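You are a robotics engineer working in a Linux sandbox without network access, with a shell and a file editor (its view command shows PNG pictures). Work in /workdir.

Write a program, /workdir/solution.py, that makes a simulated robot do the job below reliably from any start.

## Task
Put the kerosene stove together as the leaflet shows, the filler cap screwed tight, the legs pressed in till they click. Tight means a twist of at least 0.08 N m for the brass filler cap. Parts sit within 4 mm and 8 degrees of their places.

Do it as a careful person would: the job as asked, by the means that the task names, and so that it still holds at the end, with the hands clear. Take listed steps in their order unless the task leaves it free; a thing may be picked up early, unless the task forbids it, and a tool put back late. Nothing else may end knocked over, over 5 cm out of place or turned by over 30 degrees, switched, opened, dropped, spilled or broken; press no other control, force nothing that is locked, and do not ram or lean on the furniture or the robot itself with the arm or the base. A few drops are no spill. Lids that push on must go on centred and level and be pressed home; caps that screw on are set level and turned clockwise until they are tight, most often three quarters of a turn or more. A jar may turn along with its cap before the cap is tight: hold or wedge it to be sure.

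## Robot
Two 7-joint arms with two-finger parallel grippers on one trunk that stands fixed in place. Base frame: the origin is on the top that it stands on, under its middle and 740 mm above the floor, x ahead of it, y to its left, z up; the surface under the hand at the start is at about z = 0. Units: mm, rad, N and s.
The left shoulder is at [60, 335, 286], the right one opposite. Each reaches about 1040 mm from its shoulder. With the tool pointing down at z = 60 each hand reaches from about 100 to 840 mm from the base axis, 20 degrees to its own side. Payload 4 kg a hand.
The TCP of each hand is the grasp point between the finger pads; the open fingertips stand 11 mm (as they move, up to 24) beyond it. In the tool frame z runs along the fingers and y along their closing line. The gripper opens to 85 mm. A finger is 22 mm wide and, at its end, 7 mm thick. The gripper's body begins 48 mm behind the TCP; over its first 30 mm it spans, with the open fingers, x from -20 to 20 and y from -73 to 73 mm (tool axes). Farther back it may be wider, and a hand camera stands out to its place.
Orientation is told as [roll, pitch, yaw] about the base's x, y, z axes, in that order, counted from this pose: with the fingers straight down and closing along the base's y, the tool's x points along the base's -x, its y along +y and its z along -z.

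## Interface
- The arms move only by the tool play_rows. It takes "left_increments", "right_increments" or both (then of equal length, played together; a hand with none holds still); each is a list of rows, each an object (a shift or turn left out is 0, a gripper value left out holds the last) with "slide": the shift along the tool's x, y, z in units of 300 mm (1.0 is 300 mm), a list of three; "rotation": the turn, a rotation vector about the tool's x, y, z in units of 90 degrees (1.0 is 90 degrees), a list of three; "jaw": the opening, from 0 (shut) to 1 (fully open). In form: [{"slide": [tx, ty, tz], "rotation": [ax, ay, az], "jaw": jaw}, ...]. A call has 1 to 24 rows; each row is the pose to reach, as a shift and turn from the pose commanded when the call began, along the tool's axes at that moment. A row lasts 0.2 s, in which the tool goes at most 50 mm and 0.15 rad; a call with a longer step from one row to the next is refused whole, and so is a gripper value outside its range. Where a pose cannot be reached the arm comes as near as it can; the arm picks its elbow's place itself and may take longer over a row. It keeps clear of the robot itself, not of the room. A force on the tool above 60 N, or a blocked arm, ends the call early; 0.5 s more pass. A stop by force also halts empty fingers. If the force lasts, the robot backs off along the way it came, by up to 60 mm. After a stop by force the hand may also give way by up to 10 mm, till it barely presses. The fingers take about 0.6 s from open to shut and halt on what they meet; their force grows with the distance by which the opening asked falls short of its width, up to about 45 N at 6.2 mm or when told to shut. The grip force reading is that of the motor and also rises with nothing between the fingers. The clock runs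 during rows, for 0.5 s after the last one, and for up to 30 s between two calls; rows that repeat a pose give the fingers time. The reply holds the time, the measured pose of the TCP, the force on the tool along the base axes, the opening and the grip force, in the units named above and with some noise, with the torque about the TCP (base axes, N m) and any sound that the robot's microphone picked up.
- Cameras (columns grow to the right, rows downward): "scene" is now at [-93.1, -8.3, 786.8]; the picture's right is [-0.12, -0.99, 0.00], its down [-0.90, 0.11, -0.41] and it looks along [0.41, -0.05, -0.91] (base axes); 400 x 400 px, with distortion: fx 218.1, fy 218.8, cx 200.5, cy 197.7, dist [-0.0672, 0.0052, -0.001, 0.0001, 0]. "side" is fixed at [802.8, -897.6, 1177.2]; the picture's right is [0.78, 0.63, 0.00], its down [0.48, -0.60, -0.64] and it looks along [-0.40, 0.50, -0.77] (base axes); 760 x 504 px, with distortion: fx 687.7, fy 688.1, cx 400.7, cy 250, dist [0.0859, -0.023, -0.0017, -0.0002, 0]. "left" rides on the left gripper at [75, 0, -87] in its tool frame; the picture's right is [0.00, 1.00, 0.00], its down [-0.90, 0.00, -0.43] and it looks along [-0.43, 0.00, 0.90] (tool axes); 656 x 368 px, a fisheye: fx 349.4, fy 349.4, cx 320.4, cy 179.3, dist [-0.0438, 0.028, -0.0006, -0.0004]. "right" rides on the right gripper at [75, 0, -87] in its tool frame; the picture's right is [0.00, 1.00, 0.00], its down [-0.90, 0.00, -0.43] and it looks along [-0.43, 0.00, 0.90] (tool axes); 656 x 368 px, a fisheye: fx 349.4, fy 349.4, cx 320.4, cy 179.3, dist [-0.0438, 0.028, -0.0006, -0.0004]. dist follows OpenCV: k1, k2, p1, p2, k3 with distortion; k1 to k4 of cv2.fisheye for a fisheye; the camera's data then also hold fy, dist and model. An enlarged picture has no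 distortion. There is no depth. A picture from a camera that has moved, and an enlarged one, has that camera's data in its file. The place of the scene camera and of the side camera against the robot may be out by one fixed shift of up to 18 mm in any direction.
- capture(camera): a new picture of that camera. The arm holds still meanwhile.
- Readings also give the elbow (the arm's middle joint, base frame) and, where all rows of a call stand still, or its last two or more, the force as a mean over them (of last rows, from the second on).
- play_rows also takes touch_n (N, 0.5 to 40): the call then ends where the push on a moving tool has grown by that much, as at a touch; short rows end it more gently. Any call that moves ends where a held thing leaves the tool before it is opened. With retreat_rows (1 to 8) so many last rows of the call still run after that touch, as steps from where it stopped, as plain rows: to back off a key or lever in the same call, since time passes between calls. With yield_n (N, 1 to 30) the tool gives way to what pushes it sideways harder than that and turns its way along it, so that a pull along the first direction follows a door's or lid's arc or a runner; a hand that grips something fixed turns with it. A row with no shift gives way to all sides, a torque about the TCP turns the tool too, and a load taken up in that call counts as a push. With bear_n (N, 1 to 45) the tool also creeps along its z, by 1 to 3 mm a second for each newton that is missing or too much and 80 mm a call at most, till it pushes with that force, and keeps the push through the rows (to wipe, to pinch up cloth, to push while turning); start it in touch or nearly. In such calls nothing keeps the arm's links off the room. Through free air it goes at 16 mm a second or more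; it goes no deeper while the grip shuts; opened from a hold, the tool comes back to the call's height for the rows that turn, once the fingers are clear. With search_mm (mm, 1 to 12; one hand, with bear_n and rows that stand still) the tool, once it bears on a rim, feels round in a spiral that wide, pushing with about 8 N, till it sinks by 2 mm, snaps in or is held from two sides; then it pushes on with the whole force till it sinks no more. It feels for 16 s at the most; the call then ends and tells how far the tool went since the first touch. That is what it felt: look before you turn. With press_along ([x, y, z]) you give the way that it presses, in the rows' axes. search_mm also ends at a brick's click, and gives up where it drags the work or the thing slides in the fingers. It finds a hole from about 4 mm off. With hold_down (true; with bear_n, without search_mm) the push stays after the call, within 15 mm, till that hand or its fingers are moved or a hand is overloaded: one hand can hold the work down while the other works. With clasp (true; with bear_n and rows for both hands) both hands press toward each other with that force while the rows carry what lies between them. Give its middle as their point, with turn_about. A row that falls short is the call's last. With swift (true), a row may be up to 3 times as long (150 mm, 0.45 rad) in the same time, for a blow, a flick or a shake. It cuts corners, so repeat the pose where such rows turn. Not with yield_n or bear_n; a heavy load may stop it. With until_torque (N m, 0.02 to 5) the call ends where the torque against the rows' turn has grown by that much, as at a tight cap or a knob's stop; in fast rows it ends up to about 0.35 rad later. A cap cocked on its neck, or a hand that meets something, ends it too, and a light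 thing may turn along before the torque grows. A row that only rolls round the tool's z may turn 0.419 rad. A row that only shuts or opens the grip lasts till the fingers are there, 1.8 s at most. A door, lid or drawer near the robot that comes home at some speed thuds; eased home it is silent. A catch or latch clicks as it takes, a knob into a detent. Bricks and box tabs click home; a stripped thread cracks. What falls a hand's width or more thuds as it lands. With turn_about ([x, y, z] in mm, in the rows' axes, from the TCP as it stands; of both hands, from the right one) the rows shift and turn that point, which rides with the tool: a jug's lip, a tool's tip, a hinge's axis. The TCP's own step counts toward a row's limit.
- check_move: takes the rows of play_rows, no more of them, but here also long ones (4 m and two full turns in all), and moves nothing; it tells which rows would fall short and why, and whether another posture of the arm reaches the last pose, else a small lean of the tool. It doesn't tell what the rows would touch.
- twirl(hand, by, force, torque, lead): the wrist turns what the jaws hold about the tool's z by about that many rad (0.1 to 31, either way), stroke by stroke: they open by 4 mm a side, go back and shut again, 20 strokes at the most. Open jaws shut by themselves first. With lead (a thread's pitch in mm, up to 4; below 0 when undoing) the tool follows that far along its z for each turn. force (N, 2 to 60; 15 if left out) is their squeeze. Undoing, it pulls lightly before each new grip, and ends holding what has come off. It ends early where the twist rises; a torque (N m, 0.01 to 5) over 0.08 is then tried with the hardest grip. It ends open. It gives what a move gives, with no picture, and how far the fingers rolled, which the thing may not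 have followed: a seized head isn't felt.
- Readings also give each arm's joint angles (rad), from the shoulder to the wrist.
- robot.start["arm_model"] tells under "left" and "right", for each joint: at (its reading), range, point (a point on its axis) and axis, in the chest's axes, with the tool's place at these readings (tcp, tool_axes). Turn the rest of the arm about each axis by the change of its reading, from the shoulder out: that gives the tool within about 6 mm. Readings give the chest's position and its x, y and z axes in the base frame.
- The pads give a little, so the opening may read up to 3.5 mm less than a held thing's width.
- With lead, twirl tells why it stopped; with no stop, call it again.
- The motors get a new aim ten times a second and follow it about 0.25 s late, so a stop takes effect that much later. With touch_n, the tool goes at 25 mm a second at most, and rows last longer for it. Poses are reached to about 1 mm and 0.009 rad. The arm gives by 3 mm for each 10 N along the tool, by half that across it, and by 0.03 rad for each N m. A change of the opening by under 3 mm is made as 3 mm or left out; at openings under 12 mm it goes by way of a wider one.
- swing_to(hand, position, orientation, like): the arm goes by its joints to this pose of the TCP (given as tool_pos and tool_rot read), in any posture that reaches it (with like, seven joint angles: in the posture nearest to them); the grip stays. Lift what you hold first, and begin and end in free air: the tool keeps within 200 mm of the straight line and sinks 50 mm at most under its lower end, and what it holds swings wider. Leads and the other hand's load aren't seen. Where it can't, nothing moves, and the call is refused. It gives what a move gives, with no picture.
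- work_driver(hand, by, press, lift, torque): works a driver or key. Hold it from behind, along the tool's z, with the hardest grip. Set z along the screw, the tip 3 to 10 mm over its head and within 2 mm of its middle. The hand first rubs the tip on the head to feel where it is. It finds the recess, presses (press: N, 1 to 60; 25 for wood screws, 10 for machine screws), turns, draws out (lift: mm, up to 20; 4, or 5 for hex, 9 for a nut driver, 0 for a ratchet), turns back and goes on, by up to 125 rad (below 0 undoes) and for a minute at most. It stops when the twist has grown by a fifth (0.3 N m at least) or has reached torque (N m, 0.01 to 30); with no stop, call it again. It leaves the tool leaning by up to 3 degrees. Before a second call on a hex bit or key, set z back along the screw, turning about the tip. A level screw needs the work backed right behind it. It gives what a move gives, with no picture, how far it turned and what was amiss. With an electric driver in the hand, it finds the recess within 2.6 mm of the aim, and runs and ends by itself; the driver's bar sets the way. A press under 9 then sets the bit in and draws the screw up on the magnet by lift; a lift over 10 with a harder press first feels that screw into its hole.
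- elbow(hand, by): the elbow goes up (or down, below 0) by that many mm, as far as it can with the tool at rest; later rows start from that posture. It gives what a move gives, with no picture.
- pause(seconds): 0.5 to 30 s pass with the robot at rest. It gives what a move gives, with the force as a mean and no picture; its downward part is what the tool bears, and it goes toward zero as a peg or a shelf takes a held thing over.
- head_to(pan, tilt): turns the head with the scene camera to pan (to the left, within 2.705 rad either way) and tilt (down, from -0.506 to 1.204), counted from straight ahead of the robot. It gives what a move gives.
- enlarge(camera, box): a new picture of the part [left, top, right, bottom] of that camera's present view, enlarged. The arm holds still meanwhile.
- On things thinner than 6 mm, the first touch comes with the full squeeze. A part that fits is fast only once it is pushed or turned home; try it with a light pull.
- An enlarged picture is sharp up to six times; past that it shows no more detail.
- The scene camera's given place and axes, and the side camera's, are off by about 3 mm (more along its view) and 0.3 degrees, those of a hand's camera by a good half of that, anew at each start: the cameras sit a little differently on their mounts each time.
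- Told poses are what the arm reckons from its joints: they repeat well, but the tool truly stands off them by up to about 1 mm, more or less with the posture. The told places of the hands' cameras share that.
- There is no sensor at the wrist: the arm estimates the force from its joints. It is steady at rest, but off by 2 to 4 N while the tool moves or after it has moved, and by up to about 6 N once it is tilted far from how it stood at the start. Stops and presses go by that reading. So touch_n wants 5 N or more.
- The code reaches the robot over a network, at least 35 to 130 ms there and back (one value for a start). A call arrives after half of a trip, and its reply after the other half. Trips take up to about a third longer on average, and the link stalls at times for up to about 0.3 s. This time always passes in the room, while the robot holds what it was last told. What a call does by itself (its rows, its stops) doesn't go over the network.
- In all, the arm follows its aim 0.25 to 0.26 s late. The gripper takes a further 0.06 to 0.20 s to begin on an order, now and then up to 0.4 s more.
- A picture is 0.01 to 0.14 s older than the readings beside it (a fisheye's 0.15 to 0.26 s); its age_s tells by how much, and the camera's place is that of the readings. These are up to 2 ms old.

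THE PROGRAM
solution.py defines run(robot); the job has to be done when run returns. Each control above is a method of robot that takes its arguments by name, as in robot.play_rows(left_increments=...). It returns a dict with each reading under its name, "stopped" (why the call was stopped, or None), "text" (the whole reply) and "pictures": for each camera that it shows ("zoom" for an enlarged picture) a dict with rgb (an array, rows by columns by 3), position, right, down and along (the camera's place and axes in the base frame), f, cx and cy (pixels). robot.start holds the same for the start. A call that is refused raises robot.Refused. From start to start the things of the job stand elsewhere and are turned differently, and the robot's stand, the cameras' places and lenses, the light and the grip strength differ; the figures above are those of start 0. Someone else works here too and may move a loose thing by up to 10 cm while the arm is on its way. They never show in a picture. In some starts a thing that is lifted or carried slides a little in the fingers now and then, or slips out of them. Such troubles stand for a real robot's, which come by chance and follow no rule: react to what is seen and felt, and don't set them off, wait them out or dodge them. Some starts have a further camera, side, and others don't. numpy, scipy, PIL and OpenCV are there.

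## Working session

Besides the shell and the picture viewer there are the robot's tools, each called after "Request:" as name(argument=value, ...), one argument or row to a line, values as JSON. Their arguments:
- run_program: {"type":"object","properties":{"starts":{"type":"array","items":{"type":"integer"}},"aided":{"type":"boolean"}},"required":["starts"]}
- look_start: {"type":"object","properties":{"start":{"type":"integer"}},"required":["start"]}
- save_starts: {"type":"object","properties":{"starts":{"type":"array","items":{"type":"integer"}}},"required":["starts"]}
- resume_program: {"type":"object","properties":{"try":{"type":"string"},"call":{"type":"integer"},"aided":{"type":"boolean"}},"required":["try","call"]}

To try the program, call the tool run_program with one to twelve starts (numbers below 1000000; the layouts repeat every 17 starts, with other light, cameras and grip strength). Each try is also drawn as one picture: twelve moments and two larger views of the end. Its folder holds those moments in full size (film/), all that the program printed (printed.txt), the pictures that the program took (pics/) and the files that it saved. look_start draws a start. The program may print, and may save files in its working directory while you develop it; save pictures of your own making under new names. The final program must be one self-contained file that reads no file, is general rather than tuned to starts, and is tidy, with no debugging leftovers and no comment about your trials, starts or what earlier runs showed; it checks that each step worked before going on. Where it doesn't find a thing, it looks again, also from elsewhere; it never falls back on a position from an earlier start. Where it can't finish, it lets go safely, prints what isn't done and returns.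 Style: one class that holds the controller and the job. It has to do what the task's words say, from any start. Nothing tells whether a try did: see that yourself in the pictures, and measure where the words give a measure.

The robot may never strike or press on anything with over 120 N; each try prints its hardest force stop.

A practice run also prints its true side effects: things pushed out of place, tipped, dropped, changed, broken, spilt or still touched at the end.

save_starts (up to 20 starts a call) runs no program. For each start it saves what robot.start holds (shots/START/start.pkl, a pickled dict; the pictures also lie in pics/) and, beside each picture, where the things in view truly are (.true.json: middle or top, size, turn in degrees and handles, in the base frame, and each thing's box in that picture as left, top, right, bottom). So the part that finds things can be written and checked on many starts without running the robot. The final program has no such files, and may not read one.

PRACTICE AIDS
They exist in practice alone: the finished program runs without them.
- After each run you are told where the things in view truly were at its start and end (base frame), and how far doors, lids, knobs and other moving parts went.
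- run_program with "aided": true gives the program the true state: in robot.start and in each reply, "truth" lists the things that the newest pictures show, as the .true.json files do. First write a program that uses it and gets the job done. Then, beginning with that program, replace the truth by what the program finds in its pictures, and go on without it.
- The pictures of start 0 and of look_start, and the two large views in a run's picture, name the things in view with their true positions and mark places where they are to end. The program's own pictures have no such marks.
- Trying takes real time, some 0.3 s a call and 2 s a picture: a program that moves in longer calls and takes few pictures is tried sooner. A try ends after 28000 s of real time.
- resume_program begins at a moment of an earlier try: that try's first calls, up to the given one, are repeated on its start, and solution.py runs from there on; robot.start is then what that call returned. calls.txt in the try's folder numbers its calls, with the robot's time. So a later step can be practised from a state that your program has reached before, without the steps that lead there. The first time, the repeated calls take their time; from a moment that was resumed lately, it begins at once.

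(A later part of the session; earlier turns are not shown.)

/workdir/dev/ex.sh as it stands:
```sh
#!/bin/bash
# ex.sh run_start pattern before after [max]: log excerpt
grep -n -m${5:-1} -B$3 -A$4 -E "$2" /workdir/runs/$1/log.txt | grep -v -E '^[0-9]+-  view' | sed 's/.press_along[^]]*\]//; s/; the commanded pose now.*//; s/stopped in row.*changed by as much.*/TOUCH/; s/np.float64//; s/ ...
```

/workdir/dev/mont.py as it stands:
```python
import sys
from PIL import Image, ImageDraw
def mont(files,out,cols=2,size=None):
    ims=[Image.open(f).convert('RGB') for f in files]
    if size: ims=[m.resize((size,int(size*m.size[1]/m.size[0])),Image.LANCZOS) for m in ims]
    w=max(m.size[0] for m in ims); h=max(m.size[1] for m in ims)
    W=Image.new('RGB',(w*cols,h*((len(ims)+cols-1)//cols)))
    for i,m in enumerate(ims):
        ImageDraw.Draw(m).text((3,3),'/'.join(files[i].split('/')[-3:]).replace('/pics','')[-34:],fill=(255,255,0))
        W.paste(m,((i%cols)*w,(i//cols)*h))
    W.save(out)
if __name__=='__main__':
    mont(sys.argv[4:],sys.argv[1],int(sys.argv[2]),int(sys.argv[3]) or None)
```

```bash
cd /workdir/dev; W=190 ./ex.sh 025_start14 'CHECKPOINT.*step 5 wick' 0 75 | sed -n 1,70p
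```

```text
358:CHECKPOINT 273 step 5 wick try 1 clock 527.3
PLAN wick [ 88.96 213.82  33.  ] 2 ('right', (12.0), 5, 'tilts', 30, 30) 4.8s
  #274 533.7 play_ r [261.1, 10.4, 150.7] [-0.019, -0.002, 1.829] F [-0.1, -0.4, -1.4] w 16.9   
  #275 534.5 play_ r [260.9, 10.1, 174.3] [-0.021, -0.002, 1.829] F [0.8, -0.4, -1.0] w 16.9   
  #276 547.5 swing r [134.4, 191.2, 173.7] [-0.002, 0.522, -0.461] F [-0.2, 1.3, 1.7] w 16.9  [1.087, 0.628, -0.068, 1.573, -0.579, 1.011, 1.871] 
  #277 548.2 play_ r [133.9, 192.0, 144.8] [-0.002, 0.522, -0.459] F [-0.6, 1.0, 1.4] w 16.9   
  fit wick [50] s=0.57 at [ 88.64 212.16   4.07] moved [-0.32 -1.66  0.07] [0. 0. 0.]
  #280 550.6 play_ r [106.2, 203.8, 89.8] [-0.003, 0.522, -0.459] F [0.1, 0.4, 2.1] w 16.9   
  fit wick [50, 51] s=0.61 at [ 88.65 212.17   4.2 ] moved [0.01 0.01 0.13] [0. 0. 0.]
  #283 553.7 play_ r [96.1, 209.0, 71.3] [-0.002, 0.522, -0.461] F [-0.1, 1.3, 2.2] w 16.9 {'touch_n': 9}  
  #284 555.0 play_ r [97.2, 209.1, 72.4] [-0.002, 0.522, -0.461] F [0.4, 1.1, 1.8] w 8.1   
  #285 557.4 play_ r [97.3, 208.2, 117.1] [-0.002, 0.52, -0.459] F [-0.3, 2.5, -0.4] w 8.1 {'touch_n': 20}  
  #286 559.0 play_ r [96.7, 207.7, 207.3] [0.0, 0.522, -0.461] F [0.0, 0.8, 0.4] w 8.1   
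  #287 561.9 swing r [311.7, -6.5, 206.8] [0.0, 0.525, -0.002] F [-0.1, 2.6, 2.0] w 8.1  [0.618, 0.625, -0.084, 1.456, -0.281, 1.48, 2.529] 
  #288 562.9 play_ r [310.9, -7.3, 172.2] [0.0, 0.525, -0.002] F [0.0, 1.3, 2.1] w 8.1   
  #289 563.9 pause r [310.8, -7.2, 172.5] [0.0, 0.525, -0.002] F [0.0, 1.3, 2.0] w 8.1   
  fit wick [52] s=0.38 at [300.81  -7.35 104.44] moved [-0.77 -0.17  0.11] [ 0.59  0.26 -0.  ]
  fit wick [52] s=0.58 at [309.06  -9.26  96.16] moved [ 7.49 -2.08 -5.16] [-1.99 -6.54  0.1 ]
  fit tank [52] s=0.74 at [292.86  27.36   0.26] moved [ 0.53 -0.    0.34] [ 0.   -0.    0.02]
  #291 566.0 play_ r [311.4, -6.5, 202.2] [0.0, 0.525, -0.002] F [-0.2, 0.7, -1.1] w 8.1   
  #292 567.2 swing r [322.3, -15.5, 202.3] [0.042, 0.635, -0.245] F [-1.9, 3.2, 2.1] w 8.1  [0.492, 0.628, -0.059, 1.538, -0.438, 1.435, 2.498] 
  #293 567.9 play_ r [321.0, -14.3, 180.4] [0.044, 0.633, -0.243] F [-1.1, 2.0, 1.7] w 8.1   
  #294 569.0 pause r [321.2, -14.7, 180.5] [0.042, 0.634, -0.243] F [-0.8, 2.0, 1.6] w 8.1   
  fit wick [53] s=0.72 at [311.11 -11.28 104.79] moved [-0.53  0.28  0.01] [0.13 0.61 0.02]
  fit tank [53] s=0.72 at [292.85  27.24   0.36] moved [-0.01 -0.12  0.45] [ 0.   -0.   -0.05]
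  #296 570.2 play_ r [303.2, -10.1, 180.2] [0.042, 0.632, -0.243] F [-0.4, 1.4, 1.3] w 8.1   
  #297 571.0 play_ r [301.7, -10.2, 167.8] [0.042, 0.635, -0.243] F [-1.2, 1.7, 2.5] w 8.1   
  #298 571.7 play_ r [304.0, -10.0, 169.0] [0.042, 0.633, -0.243] F [-1.9, 1.9, 1.5] w 8.1   
  #299 572.5 play_ r [302.1, -10.1, 168.4] [0.042, 0.633, -0.243] F [-1.0, 2.1, 1.8] w 8.1   
  #300 573.2 play_ r [302.2, -10.1, 168.5] [0.042, 0.633, -0.243] F [-1.0, 2.1, 1.7] w 8.1   
  #301 576.2 play_ r [303.0, -10.0, 157.7] [0.042, 0.633, -0.243] F [-0.9, 2.8, 1.5] w 8.1 {'touch_n': 7}  
  #302 577.4 play_ r [303.1, -10.1, 156.2] [0.042, 0.633, -0.243] F [-2.1, 2.1, 2.5] w 8.1 {'touch_n': 7}  TOUCH
  #303 578.7 play_ r [303.5, -10.1, 156.2] [0.04, 0.634, -0.244] F [-2.6, 2.5, 1.8] w 8.1 {'touch_n': 10}  TOUCH
  #304 579.8 play_ r [302.5, -9.8, 156.2] [0.042, 0.633, -0.242] F [-1.7, 1.9, 2.1] w 16.4   
  #305 581.0 play_ r [303.1, -9.9, 177.0] [0.042, 0.632, -0.242] F [0.0, 2.2, -0.1] w 16.4   
RELEASED wick [293.38  -6.8   80.49] [  0.01   0.53 -15.2 ]
  fit None [54] s=0.65 at [293.07  27.37  54.51] moved [0.18 0.13 0.59] [0.   0.   0.03]
  fit wick [54] s=0.73 at [292.95  -7.38  51.05] moved [ 0.21 -0.62  1.13] [-0.23  0.14 -0.  ]
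TRUTH [('stiff wick', [263.0, 11.0, 79.0], -150.0, 0)] mine [293.04  -7.26  78.92]
CHECKPOINT 308 step 6 wick try 1 clock 582.0
PLAN wick [106.77 249.63  33.  ] 2 ('right', (15.7), 4, 'tilts', 45, 45) 4.5s
  #309 588.2 play_ r [303.0, -9.8, 176.5] [0.042, 0.633, -0.243] F [-0.1, 2.2, -0.2] w 16.4   
  #310 591.8 swing r [145.1, 190.7, 127.6] [0.003, 0.787, -0.982] F [-0.6, 1.5, 2.0] w 16.4  [0.988, 0.637, -0.047, 2.025, -1.468, 0.674, 2.435] 
  fit wick [55] s=0.59 at [106.42 247.73   3.92] moved [-0.35 -1.9  -0.08] [0. 0. 0.]
  #313 594.2 play_ r [120.9, 225.5, 84.3] [0.005, 0.787, -0.982] F [-1.0, 1.5, 2.0] w 16.4   
  fit wick [55, 56] s=0.60 at [106.55 247.5    4.55] moved [ 0.12 -0.23  0.63] [0. 0. 0.]
  #316 597.1 play_ r [113.4, 236.3, 70.3] [0.005, 0.789, -0.981] F [0.4, 2.3, 1.6] w 16.4 {'touch_n': 9}  
  #317 598.2 play_ r [113.5, 236.3, 70.4] [0.0, 0.78, -0.986] F [0.5, 2.1, 2.5] w 8.1   
  #318 600.6 play_ r [113.7, 236.1, 115.5] [0.0, 0.78, -0.986] F [-0.9, 2.2, 1.0] w 8.1 {'touch_n': 20}  
  #319 602.0 play_ r [113.5, 235.8, 205.7] [0.0, 0.778, -0.986] F [-1.6, 2.9, 1.3] w 8.1   
  #320 604.6 swing r [325.0, 7.7, 205.9] [0.0, 0.782, -0.796] F [-1.9, 4.3, 0.9] w 8.1  [0.401, 0.567, -0.012, 1.756, -0.756, 1.262, 2.342] 
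  #321 605.6 play_ r [324.1, 7.8, 169.6] [0.0, 0.782, -0.792] F [-1.2, 2.4, 3.1] w 8.1   
  #322 606.6 pause r [324.0, 7.8, 169.9] [0.0, 0.782, -0.792] F [-1.3, 2.7, 2.9] w 8.1   
  fit wick [57] s=0.58 at [314.66  17.68 103.03] moved [ 0.01  0.41 -1.05] [-0.08 -0.07 -0.  ]
  fit tank [57] s=0.73 at [292.52  27.23  -0.24] moved [-0.33 -0.01 -0.16] [ 0.    0.   -0.03]
  #324 607.9 play_ r [331.5, 0.6, 170.2] [0.0, 0.782, -0.792] F [-1.4, 3.3, 1.5] w 8.1   
  #325 608.6 play_ r [331.2, -0.3, 158.4] [-0.002, 0.782, -0.792] F [-0.7, 2.5, 2.1] w 8.1   
  #326 609.4 play_ r [331.0, -0.1, 158.8] [0.0, 0.782, -0.792] F [-0.6, 2.4, 2.1] w 8.1   
  #327 612.3 play_ r [331.2, 0.4, 147.8] [0.0, 0.782, -0.792] F [-1.0, 3.0, 5.3] w 8.1 {'touch_n': 7}  
  #328 613.5 play_ r [331.2, 0.5, 139.6] [-0.002, 0.782, -0.792] F [-1.0, 1.7, 4.1] w 8.1 {'touch_n': 7}  
  #329 614.6 play_ r [331.2, 0.3, 140.7] [-0.002, 0.782, -0.792] F [-1.6, 2.1, 3.3] w 16.9   
  #330 615.8 play_ r [331.4, 0.3, 166.5] [0.0, 0.782, -0.792] F [-0.6, 1.7, 2.6] w 16.9   
RELEASED wick [321.78  10.3   72.73] [ -0.08   0.04 -45.24]
  fit None [58] s=0.58 at [292.54  27.09  54.26] moved [-0.02 -0.14  0.34] [ 0.   -0.    0.15]
  fit wick [58] s=0.78 at [321.17   9.71  50.57] moved [-0.74 -0.37  0.67] [-0.12  0.19 -0.  ]
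TRUTH [('stiff wick', [321.0, 11.0, 79.0], -99.0, 0)] mine [321.29   9.77  78.9 ]
CHECKPOINT 333 step 7 narrow tube try 1 clock 616.8
```

```bash
cd /workdir/dev; d=/workdir/runs/025_start14; python3 mont.py /tmp/m.png 3 520 $d/o052.jpg $d/o053.jpg $d/o054.jpg $d/o057.jpg $d/o058.jpg $d/o061.jpg
```

```text
(no output)
```

View /tmp/m.png

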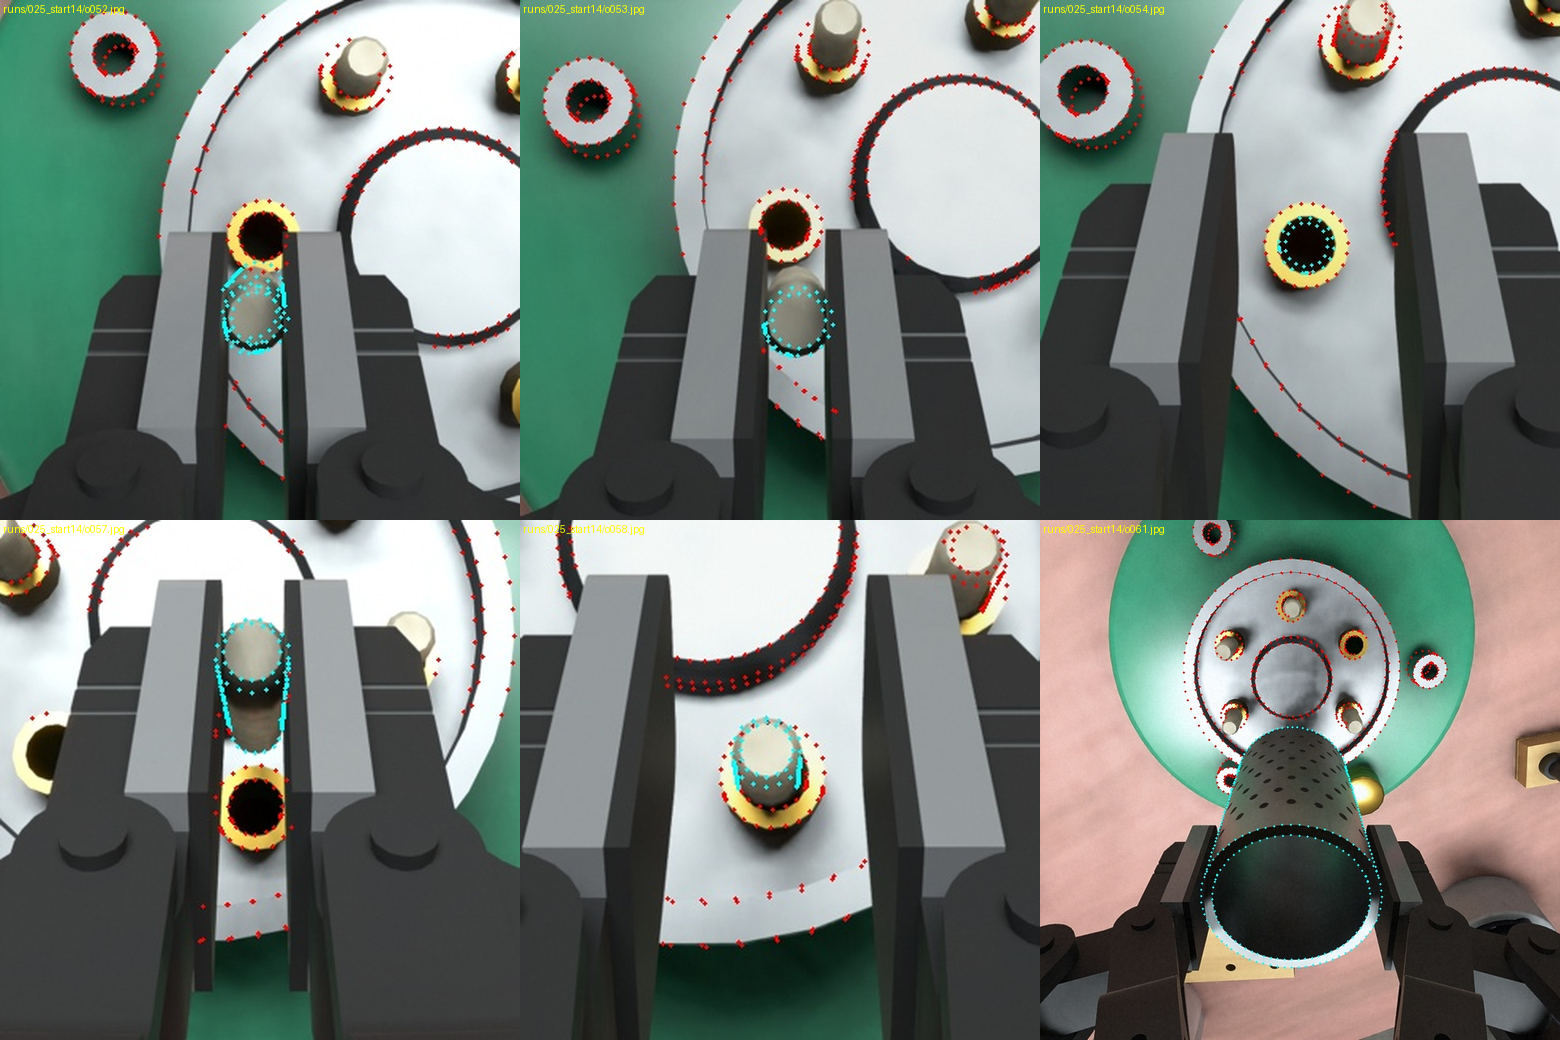

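```bash
cd /workdir/dev; wc -l src/*.py; cat src/a_geometry.py
```

```text
   417 src/a_geometry.py
   158 src/b_vision.py
   280 src/b_vision2.py
    76 src/c_arm.py
    58 src/d_grips.py
   482 src/e_class.py
   510 src/f_parts.py
  1981 total
"""Put the kerosene stove together as its leaflet shows.

The parts are found by fitting models of their shapes to the pictures of the hand cameras.
Grasps and paths are planned against the same models.  Units are mm, rad and N.
"""
from functools import lru_cache
from itertools import islice
from types import SimpleNamespace as Record

import cv2
import numpy as np
from scipy.ndimage import map_coordinates, uniform_filter
from scipy.spatial import cKDTree
from scipy.spatial.transform import Rotation

X, Y, Z = np.eye(3)
DOWN = np.diag([-1.0, 1.0, -1.0])
HANDS = ("left", "right")
OTHER = dict(zip(HANDS, HANDS[::-1]))
DEG = np.pi / 180
SURE = 0.2  # the merit from which a thing counts as found
FINEST = 0.22  # mm to a pixel; the models are no truer than that


# ---------------------------------------------------------------- poses

def turn(axis, angle):
    """The rotation about an axis by an angle, or one for each of many angles."""
    angle = np.asarray(angle, float)
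    matrices = Rotation.from_rotvec(angle.reshape(-1, 1) * axis).as_matrix()
    return matrices.reshape(angle.shape + (3, 3))


def frame(position=(0, 0, 0), rotation=np.eye(3)):
    """A pose as a 4 x 4 matrix, or a stack of them."""
    position, rotation = np.asarray(position, float), np.asarray(rotation, float)
    pose = np.zeros(np.broadcast_shapes(position.shape[:-1], rotation.shape[:-2]) + (4, 4))
    pose[..., :3, :3], pose[..., :3, 3], pose[..., 3, 3] = rotation, position, 1
    return pose


def inverse(pose):
    return np.linalg.inv(pose)


def carried(pose, points):
    """Points of a pose's frame, told in the frame around it."""
    points = np.asarray(points, float)
    if points.ndim == 1:
        return pose[..., :3, :3] @ points + pose[..., :3, 3]
    return points @ np.swapaxes(pose[..., :3, :3], -1, -2) + pose[..., None, :3, 3]


def shifted(pose, shift):
    return frame(shift) @ pose


def twisted(pose, twist, pivot):
    """A pose shifted by twist[:3] and turned about the pivot by the vector twist[3:]."""
    rotation = Rotation.from_rotvec(twist[..., 3:]).as_matrix()
    return frame(pivot + twist[..., :3] - rotation @ pivot, rotation) @ pose


def angle_between(a, b):
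    return np.arccos(np.clip(np.dot(a, b) / np.linalg.norm(a) / np.linalg.norm(b), -1, 1))


def unit(vector):
    return vector / np.linalg.norm(vector)


def polar(radius, angle, z=0.0):
    return np.array([radius * np.cos(angle), radius * np.sin(angle), z])


# ---------------------------------------------------------------- shapes

def solid(polygon, half=None, at=(0, 0, 0), yaw=0.0, cut=False, sharp=True):
    """A polygon in (x, z), turned about z or, with half, drawn out that far each way along y.

    A cut is taken out of the solids before it.  Only sharp solids have edges worth fitting.
    """
    polygon = np.array(polygon, float)
    outlines = [polygon] if half else [polygon, polygon * (-1, 1)]
    low, high = np.vstack(outlines).min(0), np.vstack(outlines).max(0)
    cell = max(0.2, (high - low).max() / 400)
    origin = low - 12
    columns, rows = np.ceil((high + 12 - origin) / cell).astype(int)
    mask = np.zeros((rows, columns), np.uint8)
    for outline in outlines:
        cv2.fillPoly(mask, [np.round((outline - origin) / cell * 16).astype(np.int32)], 1, shift=4)
    field = cell * (cv2.distanceTransform(1 - mask, cv2.DIST_L2, 5)
                    - np.maximum(cv2.distanceTransform(mask, cv2.DIST_L2, 5) - 1, 0))
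    depth = half or high[0]
    pose = frame(at, turn(Z, yaw))
    corners = [(x, y, z) for x in (low[0], high[0]) for y in (-depth, depth) for z in (low[1], high[1])]
    return Record(polygon=polygon, half=half, pose=pose, back=inverse(pose), cut=cut, sharp=sharp,
                  field=field, origin=origin, cell=cell, corners=carried(pose, corners))


def box(x, y, z, **more):
    return solid([(x[0], z[0]), (x[1], z[0]), (x[1], z[1]), (x[0], z[1])], half=y, **more)


def tube(inner, outer, bottom, top, **more):
    return solid([(inner, bottom), (outer, bottom), (outer, top), (inner, top)], **more)


def solid_distance(part, points):
    x, y, z = np.moveaxis(carried(part.back, points), -1, 0)
    u = ((x if part.half else np.hypot(x, y)) - part.origin[0]) / part.cell
    v = (z - part.origin[1]) / part.cell
    column = np.clip(u + 0.5, 0, part.field.shape[1] - 1).astype(int)
    row = np.clip(v + 0.5, 0, part.field.shape[0] - 1).astype(int)
    beyond = np.maximum(np.hypot(u - column, v - row) - 1, 0) * part.cell
    flat = part.field[row, column] + beyond
    if not part.half:
        return flat
    side = np.abs(y) - part.half
    return np.where((flat > 0) & (side > 0), np.hypot(flat, side), np.maximum(flat, side))


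def distance(model, points):
    """How far points of a model's frame lie outside it; below zero inside."""
    result = np.full(len(points), np.inf)
    for part in model.solids:
        found = solid_distance(part, points)
        result = np.maximum(result, -found) if part.cut else np.minimum(result, found)
    return result


def skin(model, spacing):
    """For each solid of a model, points about that far apart on its surface."""
    patches = []
    for part in model.solids:
        if part.cut:
            continue
        lines = []
        for a, b in zip(part.polygon, np.roll(part.polygon, -1, 0)):
            for x, z in np.linspace(a, b, int(np.linalg.norm(b - a) / spacing) + 1, endpoint=False):
                if part.half:
                    across = np.linspace(-part.half, part.half, int(2 * part.half / spacing) + 2)
                    line = [(x, y, z) for y in across]
                else:
                    around = np.linspace(0, 2 * np.pi, int(2 * np.pi * x / spacing) + 4, endpoint=False)
                    line = [polar(x, angle, z) for angle in around]
                lines += line
        patches.append(carried(part.pose, lines))
    return patches


def shape(solids, colours=(), fold=0):
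    """A model made of solids.  fold tells how often it repeats in a turn about z; 0 is round."""
    corners = np.vstack([part.corners for part in solids if not part.cut])
    low, high = corners.min(0), corners.max(0)
    model = Record(solids=solids, colours=colours, fold=fold, low=low, high=high,
                   centre=(low + high) / 2, size=(high - low).max(), radius=np.linalg.norm(high - low) / 2)
    model.patches = skin(model, max(4.0, model.size / 20))
    model.skin = np.vstack(model.patches)
    if colours:
        rim = 4 + model.size / 20
        points = np.random.default_rng(0).uniform(low - 2 * rim, high + 2 * rim, (20000, 3))
        away = distance(model, points)
        model.core = points[away < 0][:60]
        model.halo = points[(away > rim) & (away < 2 * rim) & (points[:, 2] > 0)][:60]
    return model


def joined(members, colours=(), fold=1):
    """One model for several, each given with its pose."""
    solids = [Record(**{**vars(part), "pose": pose @ part.pose, "back": inverse(pose @ part.pose),
                        "corners": carried(pose, part.corners)})
              for model, pose in members for part in model.solids]
    return shape(solids, colours, fold)


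def resting(model, rotation):
    """The pose of a model that is turned so and set on the table."""
    return frame(-Z * (model.skin @ rotation.T)[:, 2].min(), rotation)


def spins(model):
    """The turns about its z that leave a model as it is."""
    return frame(rotation=turn(Z, np.linspace(0, 2 * np.pi, model.fold or 24, endpoint=False)))


def sole(model):
    """Points on the underside of a model."""
    points = model.skin[model.skin[:, 2] < 1.6]
    return points[::len(points) // 40 + 1]


def outline(model, eye, spacing):
    """Points on the edges and contours of a model as seen from the eye, and their directions."""
    points, directions = [], []
    for part in model.solids:
        if not part.sharp:
            continue
        lines, arcs = [], []
        ex, ey, ez = carried(part.back, eye)
        for (x0, z0), (x1, z1) in zip(part.polygon, np.roll(part.polygon, -1, 0)):
            if part.half:
                h = part.half
                lines += [((x0, -h, z0), (x0, h, z0)), ((x0, h, z0), (x1, h, z1)), ((x0, -h, z0), (x1, -h, z1))]
                continue
            if x0 > 0:
                count = int(np.clip(2 * np.pi * x0 / spacing, 16, 72))
                angle = np.linspace(0, 2 * np.pi, count, endpoint=False)
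                c, s = np.cos(angle), np.sin(angle)
                arcs.append((np.stack([x0 * c, x0 * s, z0 + 0 * c], 1), np.stack([-s, c, 0 * c], 1)))
            if abs(z1 - z0) > 3 and x0 > 0:
                cosine = (x0 + (x1 - x0) * (ez - z0) / (z1 - z0)) / (np.hypot(ex, ey) + 1e-6)
                for sign in (1, -1) if abs(cosine) < 1 else ():
                    angle = np.arctan2(ey, ex) + sign * np.arccos(cosine)
                    lines.append((polar(x0, angle, z0), polar(x1, angle, z1)))
        for a, b in np.array(lines).reshape(-1, 2, 3):
            length = np.linalg.norm(b - a)
            count = int(min(length / spacing + 0.5, 40))
            along = (np.arange(count)[:, None] + 1) / (count + 1)
            arcs.append((a + along * (b - a), np.tile((b - a) / length, (count, 1))))
        points += [carried(part.pose, p) for p, _ in arcs]
        directions += [d @ part.pose[:3, :3].T for _, d in arcs]
    return np.vstack(points), np.vstack(directions)


def hidden(points, eye, things):
    """Which points one of the things hides from the eye."""
    result = np.zeros(len(points), bool)
    for thing in things:
        model, back = thing.model, inverse(thing.pose)
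        start = carried(back, points)
        ray = carried(back, eye) - start
        length = np.linalg.norm(ray, axis=1)
        ray = ray / length[:, None] + 1e-9
        bounds = np.stack([(model.low - start) / ray, (model.high - start) / ray])
        gone, end = np.maximum(bounds.min(0).max(1), 0.5), np.minimum(bounds.max(0).min(1), length - 25)
        active = np.flatnonzero((gone < end) & ~result)
        while len(active):
            away = distance(model, start[active] + gone[active, None] * ray[active])
            result[active[away < -0.35]] = True
            gone[active] += np.maximum(0.8 * away, 1.0)
            active = active[(away >= -0.35) & (gone[active] < end[active])]
    return result


def box_distance(model, points):
    """A quick lower bound of how far points of a model's frame lie outside it."""
    x, y, z = (np.abs(points - model.centre) - (model.high - model.centre)).T
    return np.maximum(np.maximum(x, y), z)


def gaps(points, things, reach):
    """For each point, the distance to the table or the nearest thing, counted up to reach."""
    result = np.minimum(points[:, 2], reach)
    for thing in things:
        local = carried(inverse(thing.pose), points)
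        near = box_distance(thing.model, local) < result
        result[near] = np.minimum(result[near], distance(thing.model, local[near]))
    return result


def gap(points, things, radius=0.0, reach=60.0):
    """The least distance from balls at the points to the things, counted up to reach."""
    radius = np.broadcast_to(radius, points.shape[:-1]).ravel()
    points, least = points.reshape(-1, 3), reach
    low, high = points.min(0) - radius.max(), points.max(0) + radius.max()
    for thing in things:
        centre = middle(thing)
        if np.linalg.norm(centre - np.clip(centre, low, high)) < thing.model.radius + max(least, 0):
            local = carried(inverse(thing.pose), points)
            near = box_distance(thing.model, local) - radius < least
            if near.any():
                least = min(least, (distance(thing.model, local[near]) - radius[near]).min())
    return least


# ---------------------------------------------------------------- the stove and the robot

WICK_SEATS = [polar(34, (30 + 60 * k) * DEG, 50) for k in range(6)]
LEG_SEATS = [polar(75, 120 * k * DEG, 52) for k in range(3)]
NECK = polar(86, np.pi, 62)
TRAY_FLOOR = 79.0
POCKETS = [frame(polar(70.7, (60 + 120 * k) * DEG, 6), turn(Z, (60 + 120 * k) * DEG)) for k in range(3)]

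# The wicks and the legs come standing in the holes of wooden blocks.
HOLES = {"wick": [(x, y, 4) for x in (-40, 0, 40) for y in (-20, 20)], "leg": [(x, 0, 6) for x in (-45, 0, 45)]}

MODELS = {
    "tank": shape(
        [solid([(0, 0), (105, 0), (105, 46), (101, 50), (0, 50)], sharp=False),
         solid([(0, 75), (53, 75), (53, 87), (47.8, 87), (47.8, 79), (20.2, 79), (20.2, 84), (18, 87), (0, 87)]),
         solid([(0, 50), (9, 50), (9, 60.8), (8, 62), (6.2, 62), (0, 62)], at=NECK * (1, 1, 0))]
        + [tube(4.3, 6.5, 50, 89, at=seat * (1, 1, 0)) for seat in WICK_SEATS]
        + [tube(4.3, 9, 50, 64, at=seat * (1, 1, 0)) for seat in LEG_SEATS],
        ("green", "pale", "dark"), fold=1),
    "leaflet": shape([solid([(-97, 0), (97, 0), (55, 262)], half=210)], ("pale",), fold=1),
    "ring": shape(
        [solid([(52, 0), (92, 0), (92, 14), (89, 14), (89, 6), (52, 6)])]
        + [box((-14.7, 14.7), 8, (0, 9), at=p[:3, 3], yaw=np.arctan2(p[1, 3], p[0, 3])) for p in POCKETS]
        + [box((-11.85, 11.85), 5.15, (0, 9), at=p[:3, 3], yaw=np.arctan2(p[1, 3], p[0, 3]), cut=True) for p in POCKETS]
        + [tube(0, 4.85, 0, 6, at=seat * (1, 1, 0), cut=True) for seat in LEG_SEATS],
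        ("green", "pale"), fold=3),
    "wick block": shape(
        [box((-57, 57), 37, (0, 28))] + [tube(0, 4.3, 0, 24, at=hole, cut=True) for hole in HOLES["wick"]], ("yellow",), fold=2),
    "leg block": shape(
        [box((-62, 62), 17, (0, 17.5))] + [tube(0, 4.3, 0, 11.5, at=hole, cut=True) for hole in HOLES["leg"]], ("yellow",), fold=2),
    "wide tube": shape([tube(42.8, 47, 0, 88)], ("steel",)),
    "narrow tube": shape([tube(21, 24, 0, 80)], ("steel",)),
    "spreader": shape(
        [solid([(0, 0), (19, 0), (20.3, 1.5), (20.3, 7), (25, 7), (25, 10), (8, 10), (8, 23.3), (6.5, 25), (0, 25)])],
        ("yellow",)),
    "cap": shape([solid([(0, 12), (10.5, 12), (10.5, 0), (13.25, 0), (13.25, 18), (0, 18)])], ("yellow",)),
    "rest": shape(
        [solid([(-9.8, 0), (9.8, 0), (11, 1.2), (11, 26.4), (7.4, 30), (-11, 30), (-32, 30), (-32, 25.2),
                (-11, 16.4), (-11, 1.2)], half=4.45)], ("dark",), fold=1),
    "leg": shape(
        [solid([(0, 0), (2.8, 0), (3.8, 1.5), (3.8, 12), (9, 12), (9, 19.7), (6.5, 19.7), (6.5, 124), (3.8, 124),
                (3.8, 131), (2, 136), (0, 136)])], ("dark",)),
    "wick": shape([solid([(0, 0), (3, 0), (3.9, 1.5), (3.9, 56), (3, 58), (0, 58)])], ("pale",)),
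}

REVERSIBLE = ("wick", "narrow tube", "wide tube")

# The tilts about y, in degrees, at which a part can come to rest on the table, the handiest first.
TILTS = {"cap": (0, 90, 180), "wick": (90,), "leg": (91.3,), "narrow tube": (0, 90), "wide tube": (0, 90),
         "spreader": (0, 139, 180), "ring": (0,), "rest": (0, -48.8, 90, 180)}
STANCES = {kind: [resting(MODELS[kind], turn(Y, tilt * DEG)) for tilt in tilts] for kind, tilts in TILTS.items()}
STANCES["rest"][3:3] = [resting(MODELS["rest"], turn(X, side * DEG)) for side in (90, -90)]
STANDING_UP = [kind for kind, tilts in TILTS.items() if tilts[0] == 0]

# The leaflet's steps: the part, what takes it, its place there, and how deep it goes in.
STEPS = ([("cap", "tank", frame(NECK - 6 * Z), 6)]
         + [("wick", "tank", frame(seat), 39) for seat in WICK_SEATS]
         + [("narrow tube", "tank", frame(TRAY_FLOOR * Z), 8), ("spreader", "narrow tube", frame(73 * Z), 7),
            ("wide tube", "tank", frame(TRAY_FLOOR * Z), 8)]
         + [("leg", "tank", frame(seat), 12) for seat in LEG_SEATS]
         + [("ring", "leg", frame(176 * Z), 12)]
         + [("rest", "ring", pocket, 9) for pocket in POCKETS])

MAST = Record(kind="mast", pose=frame(), model=shape(
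    [tube(0, 52, 0, 85), box((-115, 75), 30, (85, 125)),
     solid([(-22, 105), (22, 105), (-128, 800), (-172, 800)], half=22)]))

LINKS = [shape([tube(0, radius, -30, length + 40)])
         for radius, length in ((50, 286), (54, 421), (50, 314), (45, 150))]


def new_thing(kind, pose=np.eye(4), block=None):
    """A thing on the table.  It is fitted once it is on the stove, and strayed if it lies on or against others."""
    return Record(kind=kind, model=MODELS[kind], pose=pose, origin=pose, block=block, fitted=kind == "tank",
                  strayed=False, doubts=0, relaid=0)


def middle(thing):
    return carried(thing.pose, thing.model.centre)


def surface(thing):
    return carried(thing.pose, thing.model.skin)


def crown(thing):
    """The point just over a thing's middle."""
    return np.append(middle(thing)[:2], surface(thing)[:, 2].max() + 3)


def group(members):
    """One thing that stands for several which keep their places against the first."""
    first = members[0]
    places = [inverse(first.pose) @ member.pose for member in members]
    colours = tuple({colour for member in members for colour in member.model.colours})
    model = joined([(m.model, place) for m, place in zip(members, places)], colours) if members[1:] else first.model
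    return Record(kind=first.kind, model=model, pose=first.pose, members=members, places=places,
                  stances=[np.eye(4)], tried=[])


def stand(kind):
    """A block with all its pins."""
    block = new_thing(kind + " block")
    return group([block] + [new_thing(kind, frame(hole), block) for hole in HOLES[kind]])


def upended(thing):
    """The pose of a thing with its ends swapped."""
    return thing.pose @ frame(2 * thing.model.centre, turn(X, np.pi))


def is_at(thing, seat, slack=3.0):
    """Whether a thing is within so many mm, and twice as many degrees, of a seat."""
    miss = middle(thing) - carried(seat, thing.model.centre)
    askew = angle_between(thing.pose[:3, 2], seat[:3, 2])
    if thing.model.fold:
        askew = Rotation.from_matrix((inverse(seat @ spins(thing.model)) @ thing.pose)[:, :3, :3]).magnitude().min()
    return max(np.linalg.norm(miss[:2]), abs(miss[2]), askew / DEG / 2) < slack


def finger_reach(opening):
    """How far the fingertips stand beyond the TCP at an opening."""
    return np.sqrt(57.0 ** 2 - ((opening - 11) / 2) ** 2) - 32.2


@lru_cache
def hand_model(opening):
    """The gripper with its camera, in the tool frame."""
    tip, inner = finger_reach(opening), opening / 2
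    solids = [box((-42, 42), 21, (-100, -48), yaw=np.pi / 2), tube(0, 39, -200, -100),
              box((-56, -31), 18, (-120, -82)), box((37, 100), 15, (-125, -80)), box((30, 81), 46, (-168, -135))]
    for yaw in (np.pi / 2, -np.pi / 2):
        link = [(inner, tip - 38), (inner + 15, tip - 38), (inner + 32, tip - 46),
                (68 + inner / 7, tip - 95), (38, -100), (inner / 3 + 5, -60)]
        solids += [box((inner, inner + 7), 11, (tip - 38, tip), yaw=yaw),
                   box((inner + 7, inner + 14), 8, (tip - 38, tip - 7), yaw=yaw),
                   solid(link, half=17, yaw=yaw)]
    model = shape(solids)
    fingers = np.vstack(skin(model, 3.0))
    model.skin = np.vstack([fingers[fingers[:, 2] > tip - 40], model.skin[model.skin[:, 2] <= tip - 40]])
    return model
```

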